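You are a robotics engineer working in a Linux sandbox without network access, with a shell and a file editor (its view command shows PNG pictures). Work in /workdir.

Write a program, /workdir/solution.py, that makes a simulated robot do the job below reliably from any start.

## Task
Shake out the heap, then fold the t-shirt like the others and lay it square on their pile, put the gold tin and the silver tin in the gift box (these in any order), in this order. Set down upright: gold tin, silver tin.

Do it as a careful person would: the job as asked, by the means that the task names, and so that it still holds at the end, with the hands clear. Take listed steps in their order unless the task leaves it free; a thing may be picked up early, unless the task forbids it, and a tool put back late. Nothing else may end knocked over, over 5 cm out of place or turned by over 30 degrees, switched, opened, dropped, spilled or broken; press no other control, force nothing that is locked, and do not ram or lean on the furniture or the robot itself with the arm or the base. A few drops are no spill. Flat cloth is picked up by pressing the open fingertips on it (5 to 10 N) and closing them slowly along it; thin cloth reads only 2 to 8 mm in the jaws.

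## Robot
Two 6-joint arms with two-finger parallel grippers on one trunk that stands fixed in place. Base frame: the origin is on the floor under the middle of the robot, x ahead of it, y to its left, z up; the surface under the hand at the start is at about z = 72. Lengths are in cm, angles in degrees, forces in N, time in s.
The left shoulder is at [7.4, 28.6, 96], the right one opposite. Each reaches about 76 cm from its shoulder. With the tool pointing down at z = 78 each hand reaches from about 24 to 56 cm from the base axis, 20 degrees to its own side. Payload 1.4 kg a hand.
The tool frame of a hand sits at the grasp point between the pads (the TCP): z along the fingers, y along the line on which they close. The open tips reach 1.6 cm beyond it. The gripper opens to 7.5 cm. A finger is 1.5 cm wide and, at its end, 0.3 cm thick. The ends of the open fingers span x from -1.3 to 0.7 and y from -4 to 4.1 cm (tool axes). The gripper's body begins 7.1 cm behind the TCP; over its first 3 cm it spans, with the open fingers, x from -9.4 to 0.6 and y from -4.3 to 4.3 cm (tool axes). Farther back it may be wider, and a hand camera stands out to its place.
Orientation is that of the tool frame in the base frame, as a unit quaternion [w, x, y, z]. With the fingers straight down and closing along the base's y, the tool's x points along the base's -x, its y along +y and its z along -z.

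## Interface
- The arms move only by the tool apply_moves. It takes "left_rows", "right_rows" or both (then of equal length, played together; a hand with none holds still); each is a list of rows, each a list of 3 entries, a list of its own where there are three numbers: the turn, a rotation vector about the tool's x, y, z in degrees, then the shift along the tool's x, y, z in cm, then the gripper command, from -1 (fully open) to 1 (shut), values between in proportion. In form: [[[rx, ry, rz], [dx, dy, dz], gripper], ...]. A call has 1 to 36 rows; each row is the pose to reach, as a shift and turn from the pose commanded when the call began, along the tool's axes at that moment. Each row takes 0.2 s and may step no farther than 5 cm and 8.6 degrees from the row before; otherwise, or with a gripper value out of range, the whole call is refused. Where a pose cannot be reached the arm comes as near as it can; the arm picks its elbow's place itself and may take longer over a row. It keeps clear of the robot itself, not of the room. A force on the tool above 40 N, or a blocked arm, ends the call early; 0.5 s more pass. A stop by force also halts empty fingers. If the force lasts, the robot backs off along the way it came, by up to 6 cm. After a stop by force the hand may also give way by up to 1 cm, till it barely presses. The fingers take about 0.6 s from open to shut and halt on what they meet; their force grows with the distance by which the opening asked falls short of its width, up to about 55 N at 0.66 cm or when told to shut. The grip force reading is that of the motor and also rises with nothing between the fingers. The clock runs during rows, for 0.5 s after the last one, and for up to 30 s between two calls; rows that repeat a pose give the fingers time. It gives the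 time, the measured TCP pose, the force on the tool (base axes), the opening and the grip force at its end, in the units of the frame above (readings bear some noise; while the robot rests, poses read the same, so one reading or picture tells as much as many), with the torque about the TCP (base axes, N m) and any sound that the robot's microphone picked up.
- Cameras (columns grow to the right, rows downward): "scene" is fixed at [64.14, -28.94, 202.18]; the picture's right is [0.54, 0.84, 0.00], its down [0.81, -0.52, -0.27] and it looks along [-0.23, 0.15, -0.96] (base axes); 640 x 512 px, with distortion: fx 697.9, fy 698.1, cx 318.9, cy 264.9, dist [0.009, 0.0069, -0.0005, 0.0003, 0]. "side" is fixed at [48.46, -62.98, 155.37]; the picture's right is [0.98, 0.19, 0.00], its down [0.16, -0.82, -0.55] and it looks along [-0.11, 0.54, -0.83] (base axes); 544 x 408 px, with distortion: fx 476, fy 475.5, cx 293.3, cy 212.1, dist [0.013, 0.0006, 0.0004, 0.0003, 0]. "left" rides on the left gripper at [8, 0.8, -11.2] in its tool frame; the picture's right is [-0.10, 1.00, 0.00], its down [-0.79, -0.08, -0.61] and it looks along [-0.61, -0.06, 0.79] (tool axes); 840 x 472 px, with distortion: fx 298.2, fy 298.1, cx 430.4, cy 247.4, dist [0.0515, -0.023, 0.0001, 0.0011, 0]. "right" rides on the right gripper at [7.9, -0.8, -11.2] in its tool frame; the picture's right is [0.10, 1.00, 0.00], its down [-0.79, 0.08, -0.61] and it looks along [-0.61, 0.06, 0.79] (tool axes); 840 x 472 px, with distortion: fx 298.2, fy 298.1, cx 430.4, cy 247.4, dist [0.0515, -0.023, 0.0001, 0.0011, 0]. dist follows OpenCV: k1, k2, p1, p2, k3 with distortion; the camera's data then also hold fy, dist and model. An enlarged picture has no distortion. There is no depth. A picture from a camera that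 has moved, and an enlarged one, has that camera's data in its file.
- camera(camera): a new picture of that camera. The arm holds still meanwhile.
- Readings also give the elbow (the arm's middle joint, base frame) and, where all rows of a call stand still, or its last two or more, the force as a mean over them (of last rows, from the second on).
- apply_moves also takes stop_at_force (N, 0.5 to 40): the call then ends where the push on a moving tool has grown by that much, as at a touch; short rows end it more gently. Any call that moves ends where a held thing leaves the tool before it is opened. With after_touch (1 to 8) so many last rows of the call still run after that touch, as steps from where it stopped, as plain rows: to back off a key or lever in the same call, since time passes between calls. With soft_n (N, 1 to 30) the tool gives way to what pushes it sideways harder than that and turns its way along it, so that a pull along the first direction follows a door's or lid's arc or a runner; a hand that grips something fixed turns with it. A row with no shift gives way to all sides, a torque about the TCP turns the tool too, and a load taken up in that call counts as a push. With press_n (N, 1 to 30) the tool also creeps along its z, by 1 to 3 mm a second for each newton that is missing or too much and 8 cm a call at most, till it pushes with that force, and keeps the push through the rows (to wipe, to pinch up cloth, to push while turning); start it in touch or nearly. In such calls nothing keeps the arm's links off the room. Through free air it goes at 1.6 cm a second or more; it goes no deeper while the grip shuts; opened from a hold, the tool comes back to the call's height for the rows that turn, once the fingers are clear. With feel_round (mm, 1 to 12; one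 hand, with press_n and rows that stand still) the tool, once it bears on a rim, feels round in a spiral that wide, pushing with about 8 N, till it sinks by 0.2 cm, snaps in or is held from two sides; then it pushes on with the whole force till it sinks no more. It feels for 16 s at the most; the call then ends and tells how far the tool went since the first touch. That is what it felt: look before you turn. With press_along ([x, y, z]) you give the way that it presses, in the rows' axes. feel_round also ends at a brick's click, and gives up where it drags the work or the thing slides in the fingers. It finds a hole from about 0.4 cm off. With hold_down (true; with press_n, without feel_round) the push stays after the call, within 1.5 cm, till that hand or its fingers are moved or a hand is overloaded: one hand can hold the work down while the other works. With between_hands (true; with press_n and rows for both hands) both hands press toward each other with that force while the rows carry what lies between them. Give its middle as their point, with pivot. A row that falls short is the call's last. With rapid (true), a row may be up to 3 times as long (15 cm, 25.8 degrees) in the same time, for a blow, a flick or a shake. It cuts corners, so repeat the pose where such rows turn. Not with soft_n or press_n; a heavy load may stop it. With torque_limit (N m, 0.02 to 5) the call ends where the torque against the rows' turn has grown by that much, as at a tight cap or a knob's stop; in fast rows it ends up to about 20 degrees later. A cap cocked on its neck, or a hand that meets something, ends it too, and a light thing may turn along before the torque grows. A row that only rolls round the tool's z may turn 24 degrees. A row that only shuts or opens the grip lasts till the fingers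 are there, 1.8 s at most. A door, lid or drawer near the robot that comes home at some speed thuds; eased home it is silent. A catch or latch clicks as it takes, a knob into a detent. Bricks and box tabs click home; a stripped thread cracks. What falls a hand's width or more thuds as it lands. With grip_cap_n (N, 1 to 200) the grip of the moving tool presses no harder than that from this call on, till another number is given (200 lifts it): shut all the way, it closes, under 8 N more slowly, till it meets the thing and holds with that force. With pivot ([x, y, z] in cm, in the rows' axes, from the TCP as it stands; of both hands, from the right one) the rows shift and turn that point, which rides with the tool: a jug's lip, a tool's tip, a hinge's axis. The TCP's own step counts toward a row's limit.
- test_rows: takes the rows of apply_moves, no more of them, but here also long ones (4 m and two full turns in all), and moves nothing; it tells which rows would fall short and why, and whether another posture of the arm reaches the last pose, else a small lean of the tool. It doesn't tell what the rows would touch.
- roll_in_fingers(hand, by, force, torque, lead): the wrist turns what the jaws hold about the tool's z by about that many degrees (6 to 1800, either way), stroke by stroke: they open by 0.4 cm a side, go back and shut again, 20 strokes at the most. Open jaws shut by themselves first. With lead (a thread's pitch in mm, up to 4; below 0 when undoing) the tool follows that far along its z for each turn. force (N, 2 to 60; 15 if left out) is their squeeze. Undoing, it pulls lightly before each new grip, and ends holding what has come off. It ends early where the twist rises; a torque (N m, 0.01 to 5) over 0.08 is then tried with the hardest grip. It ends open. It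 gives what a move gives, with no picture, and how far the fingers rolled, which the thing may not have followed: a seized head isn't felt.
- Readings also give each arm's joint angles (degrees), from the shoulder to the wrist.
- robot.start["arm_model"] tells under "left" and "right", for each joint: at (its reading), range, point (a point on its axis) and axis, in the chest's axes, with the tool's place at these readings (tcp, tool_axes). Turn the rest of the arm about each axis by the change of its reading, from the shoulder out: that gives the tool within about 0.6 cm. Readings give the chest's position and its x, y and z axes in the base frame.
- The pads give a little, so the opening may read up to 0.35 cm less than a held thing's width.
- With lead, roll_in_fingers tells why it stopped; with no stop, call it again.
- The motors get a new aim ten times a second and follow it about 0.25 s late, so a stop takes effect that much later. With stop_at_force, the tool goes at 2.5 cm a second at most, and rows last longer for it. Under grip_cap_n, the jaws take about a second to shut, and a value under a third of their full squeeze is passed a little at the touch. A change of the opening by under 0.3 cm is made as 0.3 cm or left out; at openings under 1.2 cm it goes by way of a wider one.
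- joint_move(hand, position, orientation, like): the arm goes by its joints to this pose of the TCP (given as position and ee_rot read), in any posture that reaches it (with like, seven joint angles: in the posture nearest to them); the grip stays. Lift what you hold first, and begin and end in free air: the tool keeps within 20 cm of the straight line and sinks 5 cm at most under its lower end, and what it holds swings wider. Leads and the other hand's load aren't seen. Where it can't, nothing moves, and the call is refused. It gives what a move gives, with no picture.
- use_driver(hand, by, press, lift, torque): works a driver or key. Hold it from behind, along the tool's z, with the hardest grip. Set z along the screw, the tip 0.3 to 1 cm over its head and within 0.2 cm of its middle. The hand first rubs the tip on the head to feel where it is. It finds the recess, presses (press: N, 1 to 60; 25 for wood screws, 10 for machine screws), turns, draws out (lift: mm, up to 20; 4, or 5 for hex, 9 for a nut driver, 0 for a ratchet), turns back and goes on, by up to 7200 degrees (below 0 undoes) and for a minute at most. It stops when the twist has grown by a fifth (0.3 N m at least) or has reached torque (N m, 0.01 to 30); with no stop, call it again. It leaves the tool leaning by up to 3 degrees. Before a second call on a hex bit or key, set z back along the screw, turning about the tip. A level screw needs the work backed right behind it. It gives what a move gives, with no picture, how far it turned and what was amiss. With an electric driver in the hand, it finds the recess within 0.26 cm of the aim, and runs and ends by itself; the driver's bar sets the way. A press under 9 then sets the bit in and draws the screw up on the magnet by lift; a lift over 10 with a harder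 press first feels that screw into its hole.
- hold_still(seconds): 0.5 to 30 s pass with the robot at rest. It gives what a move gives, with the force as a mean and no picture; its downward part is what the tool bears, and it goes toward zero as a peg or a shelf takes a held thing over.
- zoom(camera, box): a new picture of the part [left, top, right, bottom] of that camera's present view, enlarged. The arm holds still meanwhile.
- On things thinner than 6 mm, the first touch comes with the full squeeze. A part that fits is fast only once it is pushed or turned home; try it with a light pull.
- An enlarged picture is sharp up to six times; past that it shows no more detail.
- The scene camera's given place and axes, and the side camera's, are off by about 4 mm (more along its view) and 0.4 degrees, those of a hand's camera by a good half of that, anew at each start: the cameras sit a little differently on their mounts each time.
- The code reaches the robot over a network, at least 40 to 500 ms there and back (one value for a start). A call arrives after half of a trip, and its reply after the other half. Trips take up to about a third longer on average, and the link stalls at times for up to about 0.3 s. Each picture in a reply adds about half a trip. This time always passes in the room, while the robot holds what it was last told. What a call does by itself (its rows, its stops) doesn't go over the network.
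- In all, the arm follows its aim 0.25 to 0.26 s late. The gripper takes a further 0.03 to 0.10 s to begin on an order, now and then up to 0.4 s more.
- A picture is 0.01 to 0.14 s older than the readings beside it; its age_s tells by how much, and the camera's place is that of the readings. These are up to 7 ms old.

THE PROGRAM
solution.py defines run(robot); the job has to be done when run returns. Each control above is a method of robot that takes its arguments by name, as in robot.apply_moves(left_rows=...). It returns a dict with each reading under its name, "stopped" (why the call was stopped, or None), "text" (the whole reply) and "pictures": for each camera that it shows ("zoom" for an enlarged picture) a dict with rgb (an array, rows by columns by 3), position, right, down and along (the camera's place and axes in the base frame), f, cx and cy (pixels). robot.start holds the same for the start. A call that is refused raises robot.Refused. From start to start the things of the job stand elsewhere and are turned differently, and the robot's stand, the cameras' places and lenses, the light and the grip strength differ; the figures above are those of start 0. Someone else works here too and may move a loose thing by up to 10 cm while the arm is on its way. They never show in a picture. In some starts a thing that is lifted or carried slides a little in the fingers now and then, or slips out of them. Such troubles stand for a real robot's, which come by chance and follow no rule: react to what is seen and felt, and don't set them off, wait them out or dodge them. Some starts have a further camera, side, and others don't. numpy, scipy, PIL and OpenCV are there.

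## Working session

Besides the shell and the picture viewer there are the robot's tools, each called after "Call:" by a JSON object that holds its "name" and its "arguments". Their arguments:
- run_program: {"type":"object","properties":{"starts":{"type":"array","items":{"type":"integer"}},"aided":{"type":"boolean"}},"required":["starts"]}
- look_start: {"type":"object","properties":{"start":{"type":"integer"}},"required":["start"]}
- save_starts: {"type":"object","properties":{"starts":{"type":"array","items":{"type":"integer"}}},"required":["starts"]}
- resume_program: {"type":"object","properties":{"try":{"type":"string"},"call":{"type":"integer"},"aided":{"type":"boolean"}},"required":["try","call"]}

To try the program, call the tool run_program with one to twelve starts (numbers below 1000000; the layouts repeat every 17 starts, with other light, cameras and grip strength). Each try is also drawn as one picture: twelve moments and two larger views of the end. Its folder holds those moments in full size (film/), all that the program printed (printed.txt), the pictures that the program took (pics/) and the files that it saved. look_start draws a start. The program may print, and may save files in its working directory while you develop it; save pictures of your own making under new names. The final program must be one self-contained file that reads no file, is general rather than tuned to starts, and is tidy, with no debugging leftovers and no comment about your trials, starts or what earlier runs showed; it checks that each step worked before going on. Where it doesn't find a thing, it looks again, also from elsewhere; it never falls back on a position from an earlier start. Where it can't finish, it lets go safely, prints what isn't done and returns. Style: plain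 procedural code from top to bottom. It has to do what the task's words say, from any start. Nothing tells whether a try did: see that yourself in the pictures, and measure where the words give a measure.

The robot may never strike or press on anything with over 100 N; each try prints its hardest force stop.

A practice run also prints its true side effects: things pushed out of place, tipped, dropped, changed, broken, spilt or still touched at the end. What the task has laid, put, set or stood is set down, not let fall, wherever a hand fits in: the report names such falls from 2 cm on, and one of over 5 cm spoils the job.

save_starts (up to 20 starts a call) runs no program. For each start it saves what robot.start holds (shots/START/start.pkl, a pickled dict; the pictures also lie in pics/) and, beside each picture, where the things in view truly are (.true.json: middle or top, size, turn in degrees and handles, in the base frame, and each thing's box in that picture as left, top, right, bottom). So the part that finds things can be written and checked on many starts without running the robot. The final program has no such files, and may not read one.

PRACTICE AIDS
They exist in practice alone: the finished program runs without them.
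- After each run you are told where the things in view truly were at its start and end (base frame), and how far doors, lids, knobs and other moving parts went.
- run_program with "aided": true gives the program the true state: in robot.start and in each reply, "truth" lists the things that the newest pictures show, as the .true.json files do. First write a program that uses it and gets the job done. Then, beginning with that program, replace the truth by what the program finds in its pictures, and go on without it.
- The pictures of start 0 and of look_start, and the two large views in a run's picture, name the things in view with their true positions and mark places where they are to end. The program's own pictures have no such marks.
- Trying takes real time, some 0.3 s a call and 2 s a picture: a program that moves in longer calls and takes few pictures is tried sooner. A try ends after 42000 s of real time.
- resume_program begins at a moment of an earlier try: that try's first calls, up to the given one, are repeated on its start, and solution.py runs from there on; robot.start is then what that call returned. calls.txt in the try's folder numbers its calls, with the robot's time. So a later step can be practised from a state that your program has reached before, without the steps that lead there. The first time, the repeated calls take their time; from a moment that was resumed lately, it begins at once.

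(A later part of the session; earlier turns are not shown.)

```bash
cd /workdir && sed -n 290,570p src/d_cloth.py
```

```text
        tip = tip_of(shirt, 90)
        hand = 'left' if distance(tip, position('right')) > wanted + 2 else 'right'
        log('strip', distance(tip, position('right')), 'held', which(position('right')), 'tip', which(tip))
        if hand == 'right':
            let_go(robot, 'right')
        take_tip(robot, view, shirt, hand, tip, 4)
        if hand == 'left':
            return


def held_high(width):
    return abreast((46.5, place['middle']), 123, width)


def pull_taut(robot):
    carry(robot, lifted(8, *HANDS), held_high(max(apart() - 2, 32)))
    while reading['right_ft_force'][1] - reading['left_ft_force'][1] < 7 and apart() < 53:
        carry(robot, held_high(apart() + 4.5))
    log('spread', apart(), reading['right_ft_force'][1] - reading['left_ft_force'][1])
    return apart() - 1


def spread(robot, width, far, drop):
    """Both hands shake the hanging shirt and lay it on the table from far away toward the robot."""
    shake(robot, *HANDS)
    carry(robot, abreast((far, place['middle']), TABLE + drop, width), {'rows': 2},
          abreast((far - 33, place['middle']), TABLE + drop - 31, width), step=4)
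    view = see_shirt(robot)
    log('LAID', width, [which(position(hand)) for hand in HANDS])
    return view


def swap_hands(robot):
    """Turns the shirt round: both sleeves are laid to the left and each is taken by the other hand."""
    near = np.array([max(place['edge'] + 5, 32), min(place['middle'] + 22, 10)])
    far = np.array([56, near[1] - 9])
    carry(robot, lifted(8, *HANDS), abreast((46, place['middle']), 121, 28),
          *({'left': at('left', (near[0], y, z), tilt=32), 'right': at('right', (far[0], y - 9, z))}
            for y, z in ((-18, 116), (near[1] - 19, 93), (near[1], 76))))
    let_go(robot, *HANDS)
    park(robot, *HANDS)
    for hand, spot, way, yaw in (('right', near, 113, 0), ('left', far, 45, None)):
        view, shirt = see_shirt(robot)
        tip = tip_of(shirt & (distance(MAP, spot) < distance(MAP[shirt], spot).min() + 8), way)
        log('swap', which(tip))
        take_tip(robot, view, shirt, hand, tip, yaw=yaw)
        if hand == 'right':
            carry(robot, lifted(6, 'right'), {'right': facing('right', (near[0] + 1, far[1] - 21, 82), 0)})


def take_instead(robot, view, shirt, tips):
    for hand, tip in tips.items():
        log('take', hand, which(tip))
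        let_go(robot, hand)
        take_tip(robot, view, shirt, hand, tip)


def hand_for_tip(robot, shirt, width, last):
    """The hand that takes the farthest tip: the nearer one, or in turns; of cloth that lies square, the one across."""
    tip = tip_of(shirt, 0)
    nearer = min(HANDS, key=lambda hand: distance(tip, position(hand)))
    breadth = (shirt & (MAP_X == tip[0] - 12)).sum() / PIXELS
    square = breadth > width * (0.62 + 0.018 * abs(tip[1] - place['middle']))
    hand = OTHER[nearer] if square else OTHER[last] if last else nearer
    return hand if reaches(robot, hand, on_table(hand, tip - (4, SIDE[hand]))) else OTHER[hand]


def take_hem(robot):
    """The hands take the farthest tip till they hold the sleeves, which lays the hem out straight."""
    hand = None
    for _ in range(6):
        width = pull_taut(robot)
        if width < SHIRT_WIDTH + (2.5 if hand else 0):
            return
        view, shirt = spread(robot, width, np.clip(place['edge'] + 35, 61, 67), 41)
        corners = hem_corners(view, shirt)
        lower(robot, width)
        if corners:
            take_instead(robot, view, shirt, corners)
            return
        hand = hand_for_tip(robot, shirt, width, hand)
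        take_instead(robot, view, shirt, {hand: tip_of(shirt, 0, hand)})
    raise Failed('the hem was not found')


def open_out(robot):
    """Ends with the shirt on its chest and the hem's corners in the hands; gives the collar's place."""
    take_far_corners(robot)
    take_hem(robot)
    again = False
    for _ in range(6):
        carry(robot, lifted(8, *HANDS), held_high(SHIRT_WIDTH - 2))
        view, shirt = spread(robot, SHIRT_WIDTH - 2, np.clip(place['edge'] + 28, 58, 61), 49)
        collar, flaws = collar_of_open_shirt(view, shirt)
        face_up = chest_is_up(view, shirt)
        if flaws < 12 and not face_up:
            return collar
        again = flaws < 30 and not face_up and not again
        if again:
            continue
        corners = flaws > 30 and hem_corners(view, shirt)
        sleeves = shirt & (MAP_X > tip_of(shirt, 0)[0] - 15)
        lower(robot, SHIRT_WIDTH)
        take_instead(robot, view, shirt, corners or {hand: tip_of(sleeves, 65 * SIDE[hand], hand) for hand in HANDS})
        if not corners:
            if face_up and flaws < 60:
                swap_hands(robot)
            take_hem(robot)
    raise Failed('the shirt did not open out')


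# -------------------------------------------------------------------- folding

def fold_in_half(robot, collar):
    """Lays the hem short of the collar, then as much farther as it takes to make the shirt as long as the others."""
    def hem(short, z, slack):
        return abreast(collar - (short, 0), z, SHIRT_WIDTH - slack, jaws=0)

    carry(robot, hem(22, 93, 0.6), step=3)
    carry(robot, hem(7, 83, 0.6), hem(4, 77, 1.5), step=3)
    _, shirt = see_shirt(robot)
    length = MAP_X[shirt & (abs(MAP_Y - collar[1]) < 6)].max(initial=0) - straight_edge(shirt, 180)[0][0]
    farther = np.clip(2 * (length - PILE_SIZE[0] + 3.1), 0, 7.5)
    log('hem', length, farther)
    carry(robot, hem(4 - farther, 76.5, 2), step=2)
    carry(robot, hem(4 - farther, 75, 2.6))
    let_go(robot, *HANDS)
    park(robot, *HANDS)


def see_half_fold(robot, rough):
    view, shirt = see_shirt(robot)
    middle, angle, length = straight_edge(shirt, rough)
    depths = [distance(end_of(shirt, start, angle + 180), start) + 2
              for start in middle + turned([(-2, -10), (-2, 0), (-2, 10)], angle)]
    log('HALF', middle, angle, length, depths)
    if length < 27 or min(depths) < 19 or max(depths) > 27.5:
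        raise Failed('the fold across the shirt is crooked')
    return view, shirt, middle, angle


def turn_over(robot):
    """Lifts the halved shirt by its fold and draws it over the table's edge, which lays it smooth with the chest up."""
    view, shirt, middle, angle = see_half_fold(robot, 180)
    ends = {hand: end_of(shirt, middle + turned((-3, -15.3 * SIDE[hand]), angle), angle) for hand in HANDS}
    if not pinch(robot, sight(robot, view, {hand: on_table(hand, ends[hand], -90 * SIDE[hand]) for hand in HANDS}), 4):
        raise Failed('the fingers did not catch the fold')
    width = np.clip(apart() + 3.7, 31.5, 34.5)
    edge, y = place['edge'], place['middle'] + 2
    brink, fold = max(edge - 8, 16), np.array([max(56.5, edge + 24.5), y + 2.5])
    low = np.interp(edge - brink, (3, 7), (93.5, 90))

    def hands(centre, z, angle=0, slack=0):
        return abreast(centre, z, width - slack, angle, 90)

    carry(robot, hands((42, y - 2), 90, slack=2), hands((38, y), 101), step=3.5)
    move(robot, hands((brink, y), 101), hands((brink, y), low), step=3.5)
    carry(robot, hands((edge + 5, y), low - 2), hands((edge / 2 + 27, y), low - 7, 4), hands((49, y + 0.5), 78.5, 12),
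          hands(fold - 2 * unit(20), 74.5, 20, 1), hands(fold, 74.2, 20, 2), hands(fold - 1.5 * unit(20), 74.2, 20, 3),
          step=2.5)
    let_go(robot, *HANDS)
    park(robot, *HANDS)


# Where the hands hold the shirt's side, from the fold across it; cloth beyond the left hand would hang in a pleat.
GRIP = {'left': 1.6, 'right': 18.0}
ASLANT = -105  # the collar's direction while the folded shirt waits on the table
held_at = {}  # each hand's place along and across the side that they hold, from its middle


def take_side_line(robot):
    """Takes both ends of the line along which the shirt's left side is to be folded under."""
    view, shirt, _, angle = see_half_fold(robot, 20)
    chest, _ = chest_of(view, shirt, angle + 180)
    foot = end_of(shirt, chest + (PILE_SIZE[1] / 2 + 0.1) * unit(angle + 90), angle)
    spots = {hand: foot - (GRIP[hand] + 0.7) * unit(angle) for hand in HANDS}
    log('side line', foot, chest)
    pose = min((on_table('left', spots['left'], angle - turn) for turn in (0, 8, 16)), key=lambda pose: max(pose[TILT], 30))
    pose = sight(robot, view, {'left': pose})['left']
    if any(pinch(robot, {'left': shifted(pose, (*-deeper * unit(angle), 0))}, 7, 8, least=least)
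           for deeper, least in ((0, 0.45), (1.2, 0.15))):
        carry(robot, {'left': tips_on(at('left', (*fingertips(here('left')), TABLE + 4), -65, 32, 55), TABLE + 1.5)})
        pose = sight(robot, view, {'right': on_table('right', spots['right'], angle, 25)})['right']
        close, spot = sighted['right']
        to_collar = collar_near(close, spot + turned((-3, -11.5), angle), angle) - spot
        log('to collar', turned(to_collar, -angle))
        pose[:2] += np.clip(math.hypot(*to_collar) - 11, -1, 3.5) * unit(heading(to_collar))
        pinch(robot, {'right': pose}, 7, 8, least=0.15)
    if not all(map(holds, HANDS)):
        raise Failed('the fingers did not catch the side')
    for hand in HANDS:
        held_at[hand] = np.array([GRIP[hand] + 0.7 - PILE_SIZE[0] / 2 - 0.5 * SIDE[hand], 0])


def side_line(target, out, up):
    """The hands along a line that runs with the target's length, so far out from its middle and above it."""
    centre, direction, level = target
    alike = abs(yaw_of('left') - yaw_of('right')) < 90
    poses = {}
    for hand in HANDS:
        spot = centre + turned(held_at[hand] + (0, out), direction)
        ahead = outward(hand, spot)
        if hand == 'left':
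            lean = (np.interp(level + up, (TABLE + 4, PILE_TOP + 2), (19, 32 if alike else 38)),
                    min(ahead, -35 if alike else -55))
        else:
            lean = (27 if alike else 20, ahead + np.interp(up, (12, 32), (50, 15)))
        yaw = yaw_of(hand) + wrap(direction - yaw_of(hand), 180)
        poses[hand] = tips_on(facing(hand, (*spot, level + up + 1), yaw, *lean), level + up)
    return poses


def fold_sides(robot, target, out, high):
    """Lays the hanging shirt away from the robot and then back over itself, so that both sides end up under the chest.

    The hands turn round so far out and so high; the higher, the wider the shirt stays.
    """
    touch = out - 14.2 + 0.36 * high
    carry(robot, side_line(target, touch - 11, 32), {'rows': 2}, step=4)
    for way in (((touch, 24.5), (out - 0.5, high + 1), (out, high)), ((out + 7 - high / 2, 11.5), (3.5, 5.3), (-5.4, 3.5))):
        carry(robot, *(side_line(target, *where) for where in way), step=2.5)


def leave_folded(robot, target):
    """The hands ease their pull, and the fingers open on their way out, which smooths the cloth that they held."""
    def moved(hand, along, out, up, opening=None):
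        return here(hand, (*turned((SIDE[hand] * along, out), target[1]), up), opening)

    carry(robot, side_line(target, -5.4, 2.2))
    pull = np.subtract(reading['left_ft_force'], reading['right_ft_force'])[:2] @ unit(target[1]) / 2
    move(robot, {hand: moved(hand, np.clip(0.5 * pull - 1, 0, 3), 0, 0) for hand in HANDS}, step=2)
    move(robot, {**{hand: moved(hand, 0, -5.2, 0.5, 5) for hand in HANDS}, 'rows': 4})
    move(robot, {hand: moved(hand, 0, 2, 6) for hand in HANDS}, step=2)
    park(robot, *HANDS)


def see_packet(robot):
    """The map, the folded shirt's patch on it, and the place and direction of the word on its chest."""
    view, shirt = see_shirt(robot, TABLE + 1.5)
    chest, upward, length = lettering(view, shirt, ASLANT)
    chest = chest + (WORD - length) / 2 * unit(upward + 90)
    if length < 9.5 or creases(view, chest, upward) > 7:
        raise Failed('the folded shirt is not smooth')
    return view, shirt, chest, upward


def measure_packet(robot):
    """The folded shirt's middle, how far that lies beyond the word, and how far the word is turned against its edges."""
    view, shirt, chest, upward = see_packet(robot)
    skew = sum(np.clip(upward + side - straight_edge(shirt, upward + side)[1], -8, 8) for side in (180, -90)) / 3
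    local = turned(MAP[shirt] - chest, skew - upward)
    low, high = local.min(0), local.max(0)
    log('PACKET', chest, upward - skew, 'print', upward, 'along', low[0], high[0], 'near', low[1], 'far', high[1],
        'fill', 100 * len(local) / PIXELS ** 2 / (high - low).prod(), 'crease', creases(view, chest, upward))
    if abs(high[0] - low[0] - PILE_SIZE[0]) > 2.6 or abs(low[1] + PILE_SIZE[1] / 2) > 2.2:
        raise Failed('the folded shirt is not square')
    return MAP[shirt].mean(0), (low[0] + high[0]) / 2, skew


def fold_on_table(robot):
    """Folds the shirt between the other things and the place to which the pile is brought."""
    fold_in_half(robot, open_out(robot))
    turn_over(robot)
    target = np.array([max(place['edge'] + 14, 44), np.clip(place['limit'] - 18.5, -5.5, 2)]), ASLANT, TABLE
    try:
        take_side_line(robot)
        carry(robot, lifted(8, *HANDS), side_line((target[0], ASLANT - 15, TABLE), 0, 27), step=3)
        fold_sides(robot, target, 17, 21)
    except Failed:
        set_down(robot)
        raise
    leave_folded(robot, target)
```

```bash
cd /workdir && cat src/e_pile.py src/f_main.py src/x_debug.py
```

```text
# ---------------------------------------------------------------------- pile
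# Only one hand reaches the pile. A fingertip pressed on the near margin of its
# board draws it between the arms like a trailer, and pushes it back afterwards.

HITCH, AXLE = 13.8, 42.0
STROKE = 13.0


def hitch_of(board, aside=0):
    return board[0] + turned((-HITCH, aside), board[1])


def trailed(board, aside, way):
    """The board's places while a point of its near margin goes straight along the way."""
    boards = [board]
    for _ in range(4):
        arm = hitch_of(boards[-1], aside) - boards[-1][0]
        angle = boards[-1][1] + math.degrees(turned(arm, 90) @ way / 4 / (HITCH * AXLE))
        boards.append((boards[-1][0] + arm + way / 4 - turned((-HITCH, aside), angle), angle))
    return boards


def board_miss(board, goal, leeway):
    return np.array([*(board[0] - goal[0]), board[1] - goal[1]]) / leeway


def board_stroke(board, goal, leeway):
    """The place along the margin and the way of the first of the fewest strokes that bring the board to the goal."""
    def faults(strokes):
        now, found = board, []
        for number, (aside, *way) in enumerate(strokes.reshape(-1, 3)):
            boards = trailed(now, aside, np.array(way))
            now = boards[-1]
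            excess = [math.hypot(*way) - STROKE, place['edge'] + 10 - now[0][0], now[0][1] - max(goal[0][1], board[0][1]) - 1]
            for hitch in (hitch_of(boards[0], aside), hitch_of(now, aside)):
                excess += [max(place['edge'] + 2, 26) - hitch[0], abs(distance(hitch, (6, -30)) - 41) - 16, abs(aside) - 7]
            found += [*np.maximum(excess, 0), 0.02 * aside, *np.multiply(way, 0.005 + 0.005 * number)]
        return np.array([*board_miss(now, goal, leeway), *found])

    fewest = 1 + int(distance(hitch_of(board), hitch_of(goal)) / (STROKE + 2))
    plans = [least_squares(faults, np.tile([0, *(hitch_of(goal) - hitch_of(board)) / count], count), max_nfev=25)
             for count in (fewest, fewest + 1)]
    best = min(plans, key=lambda found: found.cost + 0.04 * len(found.x)).x
    return np.clip(best[0], -7, 7), best[1:3]


def find_board(picture, board, least=0.012):
    view = top_view(picture, BOARD_TOP)
    shown = known(view) & ~morph(teal(view) | badge(view), cv2.MORPH_DILATE, 0.5)
    shown &= depth_in(MAP, *board, BOARD_SIZE) > -9
    score = shown * (2.0 * ochre(view) - 1) * np.exp(-distance(MAP, picture['position']) / 25)
    expected = 0.0002 * np.clip(depth_in(MAP, *board, BOARD_SIZE), -9, 9)
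    fit = fit_rectangle(score + expected, BOARD_SIZE, board[0], 7, board[1] + np.arange(-25, 26, 5), None)
    log('board', board[:2], fit[:2], 100 * fit[2])
    dump('board', view, lines=[turned(np.array([(1, 1), (1, -1), (-1, -1), (-1, 1)]) * BOARD_SIZE / 2, fit[1]) + fit[0]], box=(board[0][0] - 25, board[0][0] + 25, board[0][1] - 25, board[0][1] + 25))
    return fit[:2] if fit[2] > least else None


def hitch_depth(picture, hitch, angle, level):
    """How much farther along the board the hitch lies than thought, from a close look at the edge."""
    view, steps = top_view(picture, level), np.arange(-4, 3, 0.125)
    rays = hitch + turned(np.dstack(np.meshgrid(steps + HITCH - BOARD_SIZE[0] / 2, np.arange(-5, 5.1, 0.5))), angle)
    first = sample(ochre(view), rays).argmax(1)
    bare = sample(pale(view, 0.2), rays[np.arange(len(rays)), np.maximum(first - 6, 0)]) & (first > 0)
    return np.clip(np.median(steps[first[bare]]), -2.5, 2.5) if bare.sum() > 2 else None


def finger_at(hitch, angle, side, lean, z):
    """The shut fingertip at the hitch, flat side to the pile and leaning away from it, with the wrist clear of the trunk."""
    aslant = np.clip(outward('right', hitch) - angle, -50, np.interp(distance(hitch, (6, -30)), (24, 34), (10, 50)))
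    return tips_on(at('right', (*hitch, z + 1.7), angle + aslant, lean / unit(aslant)[0], side - aslant, 0), z)


def drag_board(robot, board, aside, way):
    """One brisk stroke, since the fingertip creeps on the board while it is under load."""
    boards = trailed(board, aside, way)
    stroke = [(hitch_of(moved, aside), moved[1]) for moved in boards]
    hitch, inward, along = stroke[0][0], unit(board[1]), unit(heading(way))
    side = min((-90, 90), key=lambda side: max(abs(a + side - outward('right', spot)) for spot, a in stroke))
    pushing = along @ inward
    lean = 20 + 3.5 * pushing

    def finger(depth, z):
        return finger_at(hitch + depth * inward, board[1], side, lean, z)

    move(robot, {'right': finger(-1.7, PILE_TOP + 4), 'rows': 3})
    move(robot, {'right': finger(-0.7, BOARD_TOP + 2)}, step=2)
    seen = hitch_depth(snap(robot, 'right'), hitch, board[1], BOARD_TOP) or 0
    level = BOARD_TOP + touch_down(robot, 'right', finger(seen, BOARD_TOP))
    closer = hitch_depth(snap(robot, 'right'), hitch, board[1], level + 0.3)
    depth = (seen if closer is None else closer) + 0.3 - 0.2 * pushing
    log('stroke', aside, way, boards[-1], seen, closer, level)
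    if level < BOARD_TOP + 2:
        stroke.append((stroke[-1][0] + (3.8 - 2 * pushing) * along, stroke[-1][1]))
        poses = [finger_at(spot + depth * inward, angle, side, lean, level) for spot, angle in stroke]
        force = 8 - 2.5 * along @ unit(poses[0][BEARING])
        play(robot, plan([{'right': finger(depth, level + up), 'rows': 2} for up in (1, 0)]
                         + [{'right': pressing('right', pose, force)} for pose in poses]
                         + [{'rows': 1}, {'right': shifted(poses[-2], (0, 0, 1)), 'rows': 2}], 3.4, 7))
        place['pile'] = boards[-2]
    move(robot, {'right': here('right', (*-unit(place['pile'][1]), 4))}, lifted(13, 'right'), step=3)


def slide_board(robot, goal, leeway):
    for looks in range(22):
        hitch = hitch_of(place['pile'])
        out = min(distance(hitch, (6, -30)) - 4, distance(place['pile'][0], (6, -30)) - 12, 47)
        spot = (6, -30) + max(out, 23) * unit(outward('right', hitch))
        move(robot, lifted(max(0, 88 - position('right')[2]), 'right'), {'right': at('right', (*spot, 88), opening=7.5)})
        seen = find_board(snap(robot, 'right'), place['pile'])
        place['pile'] = seen or locate_pile(robot)
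        if seen and distance(hitch_of(seen), hitch) < 6:
            place.setdefault('pile home', seen)
            *off, askew = board_miss(seen, goal, leeway)
            if max(math.hypot(*off), abs(askew)) < np.clip(looks / 9, 1, 1.3):
                park(robot, 'right')
                return
            drag_board(robot, seen, *board_stroke(seen, goal, leeway))
    raise Failed('the board with the pile did not get to its place')


def fetch_board(robot, packet):
    """Brings the pile where both hands reach it, beside the folded shirt and clear of the table's edge."""
    slide_board(robot, (np.array([max(place['edge'] + 12, 42), packet[1] - 31.3]), -75), (6, 2.2, 20))


def put_board_back(robot):
    if 'pile home' in place:
        slide_board(robot, place['pile home'], (2.8, 2.8, 18))


def take_packet(robot, skew):
    """Lifts the folded shirt by its near edge; gives how far its foot and that edge lie from the word on its chest."""
    view, shirt, chest, upward = see_packet(robot)
    angle = upward - skew
    foot = np.mean([(end_of(shirt, chest - aside * unit(angle + 90), angle + 180) - chest) @ unit(angle) for aside in (5.5, 7.5)])
    edges = {hand: (end_of(shirt, chest + (foot + max(GRIP[hand], 3.5)) * unit(angle), angle - 90) - chest) @ unit(angle + 90)
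             for hand in HANDS}
    near = np.mean(list(edges.values()))
    log('take packet', foot, edges)
    for hand, yaw in (('right', angle + 168), ('left', angle)):
        across = np.clip(near, edges[hand] - 0.7, edges[hand] + 0.7)
        spot = chest + turned((foot + GRIP[hand], across), angle)
        inward = unit(angle + 90 + wrap(yaw - angle, 180))
        room = distance(place['things'], spot - 13 * unit(yaw)).min(initial=9)  # for the camera on the hand
        tilt = np.interp(room, (4, 7), (21, 34)) if hand == 'left' else 19
        poses = [on_table(hand, spot + 0.8 * inward + turned(deeper, angle), yaw, tilt) for deeper in ((0, 0), (SIDE[hand], 1.5))]
        if not any(pinch(robot, sight(robot, view, {hand: pose}, TABLE + 1.5), 6.5, 7, inward) for pose in poses):
            raise Failed('the fingers did not catch the folded shirt')
        held_at[hand] = turned(misfit[hand], -angle) + (GRIP[hand] - PILE_SIZE[0] / 2 - 0.3 * SIDE[hand], across - near)
    lift_packet(robot, (chest + (foot + PILE_SIZE[0] / 2) * unit(angle), angle, TABLE))
    return foot, near


def lift_packet(robot, target):
    carry(robot, *(side_line(target, *where) for where in ((-4, 10), (2, 24), (-1, PILE_TOP + 32 - target[2]))), step=3.5)


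def see_pile(robot, centre, z):
    view = overview(robot, z, (distance(MAP, centre + (6, 0)) < 5))
    found = patches(morph(cloth_colour(view) | badge(view), cv2.MORPH_CLOSE, 0.5) & (distance(MAP, centre) < 24), 60)
    if not found:
        raise Failed('the pile is out of sight')
    dump('laid', view, found[:1])
    return view, min(found, key=lambda patch: distance(MAP[patch], centre).min())


def top_edges(view, centre, direction, side):
    """How far the top shirt's side lies beyond the pile's, at the foot and at the collar; 0 where an arm hides it.

    The shirt ends at another colour or in the shade of its fold.
    """
    steps = np.arange(7.25, 20, 0.25)
    beyond = []
    for start in centre + np.outer((-8, 5), unit(direction)):
        rays = sample(view, start + turned(np.dstack(np.meshgrid(steps, np.arange(-1.5, 1.6, 0.5))), direction + side))
        light = np.median(np.append(view[teal(view) & (distance(MAP, start) < 9), 1], 0))
        end = np.argmax((teal(rays).mean(0) < 0.5) | (rays[..., 1].mean(0) < 0.87 * light) | (steps == steps[-1]))
        hidden = known(rays[:, end]).mean() < 0.5
        beyond.append(max(steps[end] - PILE_SIZE[1] / 2, 0 if hidden else -9))
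    return np.array(beyond)


def fold_onto_pile(robot, centre, direction, wanted, foot, near, skew):
    """Folds the hanging shirt on the pile, looks before letting go, and lifts and lays it again till it fits."""
    middle = wanted + turned((foot + PILE_SIZE[0] / 2, near + 9), direction)
    turn, high = 0, 21.3 - 1.6 * np.clip(near + 10.5, -1, 1)
    for leeway in (1, 1, 1.1, 1.25, 1.5, math.inf):
        target = (middle, direction + turn, PILE_TOP)
        fold_sides(robot, target, 11.5, high)
        view, shirt = see_pile(robot, centre, PILE_TOP + 1.5)
        zoom(robot, 'held', centre, PILE_TOP, ('scene',))
        chest, upward, length = lettering(view, shirt, direction)
        off = (turned(chest - wanted, -direction) + (-0.3, (length - WORD) / 2 - 0.3)) * (length > 4.5)
        askew = (upward - skew - direction) * (length > 9)
        wide = top_edges(view, centre, direction, 90)
        log('HELD', off, askew, wide, 'by', turned(middle - wanted, -direction), turn, high, 'word', length)
        if max(abs(off).max() / 1.1, abs(askew) / 6, abs(wide).max() / 1.4) < leeway:
            return target
        lift_packet(robot, target)
        middle = middle - turned(np.clip(off, -3, 3) * (0.4, 0.55), direction)
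        turn -= 0.3 * np.clip(askew, -12, 12)
        high = np.clip(high - wide.mean() + off[1], 16, 23)


def lay_on_pile(robot, beyond, skew):
    view, before = see_pile(robot, place['pile'][0], PILE_TOP)
    chest, direction = chest_of(view, before & (depth_in(MAP, *place['pile'], PILE_SIZE) > -1), place['pile'][1])
    centre = chest + turned((3.5, -0.4), direction)
    log('pile', centre, direction, place['pile'])
    foot, near = take_packet(robot, skew)
    wanted = centre - turned((beyond, (near + 10.4) / 2), direction)
    place['on the pile'] = True
    leave_folded(robot, fold_onto_pile(robot, centre, direction, wanted, foot, near, skew))
    view, shirt = see_pile(robot, centre, PILE_TOP + 1.5)
    zoom(robot, 'laid', centre, PILE_TOP, ('scene',))
    log('TRUE', shirt_truth(), [(t['centre'][:2], t['yaw']) for k, t in TRUTH.items() if 'folded' in k])
    chest, upward = chest_of(view, shirt, direction)
    sides = np.array([top_edges(view, centre, direction, side) for side in (-90, 90)])
    beside = ~before & (depth_in(MAP, centre, direction, PILE_SIZE) < 0)
    out = cv2.distanceTransform(np.uint8(beside), cv2.DIST_L2, 3)[morph(shirt & teal(view), cv2.MORPH_OPEN, 0.75)].max() / PIXELS
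    log('ONPILE', turned(chest - wanted, -direction), upward - skew - direction, 'out', out, sides.ravel(), 'crease', creases(view, chest, upward))
    if (out > 1.8 or sides.mean(1).min() < -2.2 or sides.max(1).sum() < -2.2 or distance(chest, wanted) > 2.2
            or abs(upward - skew - direction) > 9 or creases(view, chest, upward) > 4):
        raise Failed('the shirt does not lie neat on the pile')


def take_off_pile(robot):
    """Lifts a shirt that came out badly off the pile and lays it on the table."""
    spot = place['pile'][0]
    view, _ = see_pile(robot, spot, PILE_TOP + 1.5)
    pose = shifted(on_table('right', spot), (0, 0, PILE_TOP - TABLE))
    pose = sight(robot, view, {'right': shifted(pose, (0, 0, 1.2))}, PILE_TOP + 1.5)['right']
    if not any(pinch(robot, {'right': shifted(pose, (0, 0, -deeper))}, 4, 5) for deeper in (0, 0.9)):
        raise Failed('the shirt does not lie neat on the pile')
    set_down(robot)


# ------------------------------------------------------------------- the job

def fold_shirt(robot):
    if abs(place['slant']) > 15:
        raise Failed('the table does not lie in front of both arms')
    place['pile'] = locate_pile(robot)
    park(robot, 'right')
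    clear_table(robot)
    take_heap(robot)
    for tries_left in range(7, -1, -1):
        try:
            fold_on_table(robot)
            middle, beyond, skew = measure_packet(robot)
            fetch_board(robot, middle)
            lay_on_pile(robot, beyond, skew)
            return
        except Failed as trouble:
            log('TROUBLE', str(trouble))
            if not tries_left:
                raise
        if distance(place['pile'][0], place.get('pile home', place['pile'])[0]) > 5:
            set_down(robot)
            if place.get('on the pile'):
                take_off_pile(robot)
            put_board_back(robot)


def put_tray_back(robot):
    if 'middle' in place:
        slide_tray(robot, place['tray home'], 2.5)


def attempt(robot, what, step, *arguments):
    try:
        step(robot, *arguments)
        return True
    except (Failed, robot.Refused) as trouble:
        print('Not done: %s; %s.' % (what, trouble))
        log('TROUBLE', what, str(trouble))
        set_down(robot)
        return False


def run(robot):
    reading.update(robot.start)
    for hand in HANDS:
        take_measured_pose(hand)
    if not attempt(robot, 'anything of the job', survey):
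        return
    attempt(robot, 'folding the shirt onto the pile', fold_shirt)
    attempt(robot, "putting the pile's board back", put_board_back)
    attempt(robot, 'putting the tray back', put_tray_back)
    for kind in ('gold', 'silver'):
        attempt(robot, 'putting the %s tin in the gift box' % kind, put_tin_in_box, kind)


import os, time
START = int(os.getcwd().split('start')[-1].split('_')[0]) if 'start' in os.getcwd() else 0
_LOG = open('log.txt', 'w')
NCALL = [0]
LIMIT = [9500]
TRUTH = {}
def log(*a):
    def f(v):
        if isinstance(v, (np.ndarray, float, np.floating)): return np.round(np.asarray(v, float), 2 if np.ndim(v) == 0 else 1).tolist()
        if isinstance(v, (tuple, list)): return [f(x) for x in v]
        if isinstance(v, dict): return {k: f(x) for k, x in v.items()}
        return v
    print(*[f(v) for v in a], file=_LOG, flush=True)
def note_truth(r):
    for t in r.get('truth', []) if isinstance(r.get('truth'), list) else []:
        if 'centre' in t: TRUTH[t['name'] + (' %d' % round((t['centre'][2] - 73.6) / 2.1) if t['name'].startswith('folded') else '')] = t
def shirt_truth():
    return TRUTH.get('teal promo t-shirt', {})
def which(p):
    if 'own_corners' not in shirt_truth(): return None
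    c = np.array(shirt_truth()['own_corners']); d = np.linalg.norm(c[:, :len(p)] - p, axis=1)
    return 'HHSS'[d.argmin()] + '%d:%.0f' % (d.argmin(), d.min())
class Spy:
    def __init__(s, robot):
        s.robot = robot; s.start = robot.start; s.Refused = robot.Refused; s.t0 = time.time(); note_truth(robot.start)
    def __getattr__(s, name):
        def call(**k):
            import sys
            f = sys._getframe(1); names = []
            while f and f.f_code.co_name not in ('run', '_run'):
                if f.f_code.co_name not in ('play', 'move', 'go', 'snap', 'overview', '<listcomp>', '<dictcomp>'): names.append(f.f_code.co_name)
                f = f.f_back
            if time.time() - s.t0 > LIMIT[0]: raise TimeoutError('time')
            r = getattr(s.robot, name)(**k); NCALL[0] += 1; note_truth(r)
            tag = '%d %s' % (NCALL[0], '<'.join(names[:2]))
            if name == 'apply_moves':
                parts = []
                for h in HANDS:
                    if h + '_rows' in k:
                        w, x, y, z = r[h + '_ee_rot']
                        e = np.degrees((Rotation.from_quat([x, y, z, w]).inv() * Rotation.from_matrix(rotation(aimed[h]))).magnitude())
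                        parts.append('%s %s e%s %.0f° F%s w%.2f' % (h[0], ','.join('%.1f' % v for v in aimed[h][:3]) + ',' + ','.join('%.0f' % v for v in aimed[h][3:6]), ','.join('%.1f' % v for v in np.array(r[h + '_position']) - aimed[h][:3]), e, ','.join('%.0f' % v for v in r[h + '_ft_force']), r[h + '_grip_width']))
                log(tag, 't=%.0f/%.0f' % (r['time'], time.time() - s.t0), ' | '.join(parts))
                extra = [l for l in r['text'].split('\n') if not l.startswith(('time', 'left_', 'right_', 'chest', 'truth')) and 'joints allow' not in l and 'stops so far' not in l]
                if extra or r['stopped']: log('    TEXT', (r['stopped'] or '')[:110], ' | '.join(extra)[:300])
            else:
                t = shirt_truth()
                log(tag, k.get('camera', name), *([np.array(t['own_corners']).round().astype(int).tolist(), 'neck', t.get('neck'), 'open', t.get('lies_open')] if t and k.get('camera') == 'scene' and 'own_corners' in t else []))
            return r
        return call
def dump(name, view, masks=(), points=(), box=(10, 95, -75, 45), lines=()):
    im = np.clip(np.nan_to_num(view) * 215, 0, 255).astype(np.uint8)[:, :, ::-1].copy()
    px = lambda p: (int((p[1] + 110) * PIXELS), int((p[0] + 40) * PIXELS))
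    a, b = px((box[0], box[2])), px((box[1], box[3]))
    if box == (10, 95, -75, 45):
        import pickle
        with open('d_%03d_%s.pkl' % (NCALL[0], name), 'wb') as f:
            pickle.dump({'view': np.float16(view[a[1]:b[1], a[0]:b[0]]), 'truth': shirt_truth(), 'place': {k: v for k, v in place.items() if k != 'free'}, 'aimed': aimed, 'reading': {k: v for k, v in reading.items() if k not in ('pictures', 'truth', 'text')}}, f)
    for m, c in zip(masks, ((0, 255, 255), (255, 0, 255), (0, 128, 255))):
        cv2.drawContours(im, cv2.findContours(m.astype(np.uint8), cv2.RETR_LIST, cv2.CHAIN_APPROX_NONE)[0], -1, c, 1)
    for p in points: cv2.circle(im, px(p), 4, (0, 0, 255), -1)
    for P in lines: cv2.polylines(im, [np.array([px(p) for p in P])], True, (0, 0, 255), 1)
    t = shirt_truth()
    if 'own_corners' in t:
        for i, p in enumerate(t['own_corners']): cv2.circle(im, px(p), 3, (255, 128, 0) if i < 2 else (255, 255, 255), -1)
        if t.get('neck'): cv2.circle(im, px(t['neck']), 3, (0, 255, 0), -1)
    cv2.imwrite('v_%03d_%s.png' % (NCALL[0], name), im[max(a[1], 0):b[1], max(a[0], 0):b[0]][::-1, ::-1])


def resume(robot, run, call):
    import pickle, glob
    robot = Spy(robot); reading.update(robot.start)
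    f = max(x for x in glob.glob('/workdir/runs/%s_start%d/d_*.pkl' % (run, START)) if int(x.split('d_')[-1][:3]) <= call)
    d = pickle.load(open(f, 'rb')); place.update(d['place']); aimed.update(d['aimed'])
    reading.update(robot.hold_still(seconds=0.5))
    place['free'] = (MAP_X > max(place['edge'] + 1, 23)) & (MAP_Y < place['middle'] + 28) & (depth_in(MAP, *place['tray'][:2], TRAY_SIZE) < -1)
    for hand in HANDS:
        take_measured_pose(hand); aimed[hand][OPENING] = 0 if gap(hand) < 1.5 else gap(hand)
    return robot


def zoom(robot, name, centre, z, cams=('scene', 'side'), reach=20):
    for cam in [c for c in cams if c in place['cameras']]:
        p = CAMS.get(cam) or CAMS.setdefault(cam, snap(robot, cam))
        u, v = project(p, np.array([*centre, z])); h = p['f'] * reach / (np.array([*centre, z]) - p['position']).dot(p['along'])
        H, W = p['rgb'].shape[:2]
        if not (10 < u < W - 10 and 10 < v < H - 10): continue
        r = robot.zoom(camera=cam, box=[max(0, int(u - h)), max(0, int(v - h)), min(W, int(u + h)), min(H, int(v + h))])['pictures']['zoom']
        cv2.imwrite('z_%03d_%s_%s.png' % (NCALL[0], name, cam), r['rgb'][:, :, ::-1])
CAMS = {}



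_run = run
def run(robot):
    try: _run(Spy(robot))
    except TimeoutError: print('TIME')
```

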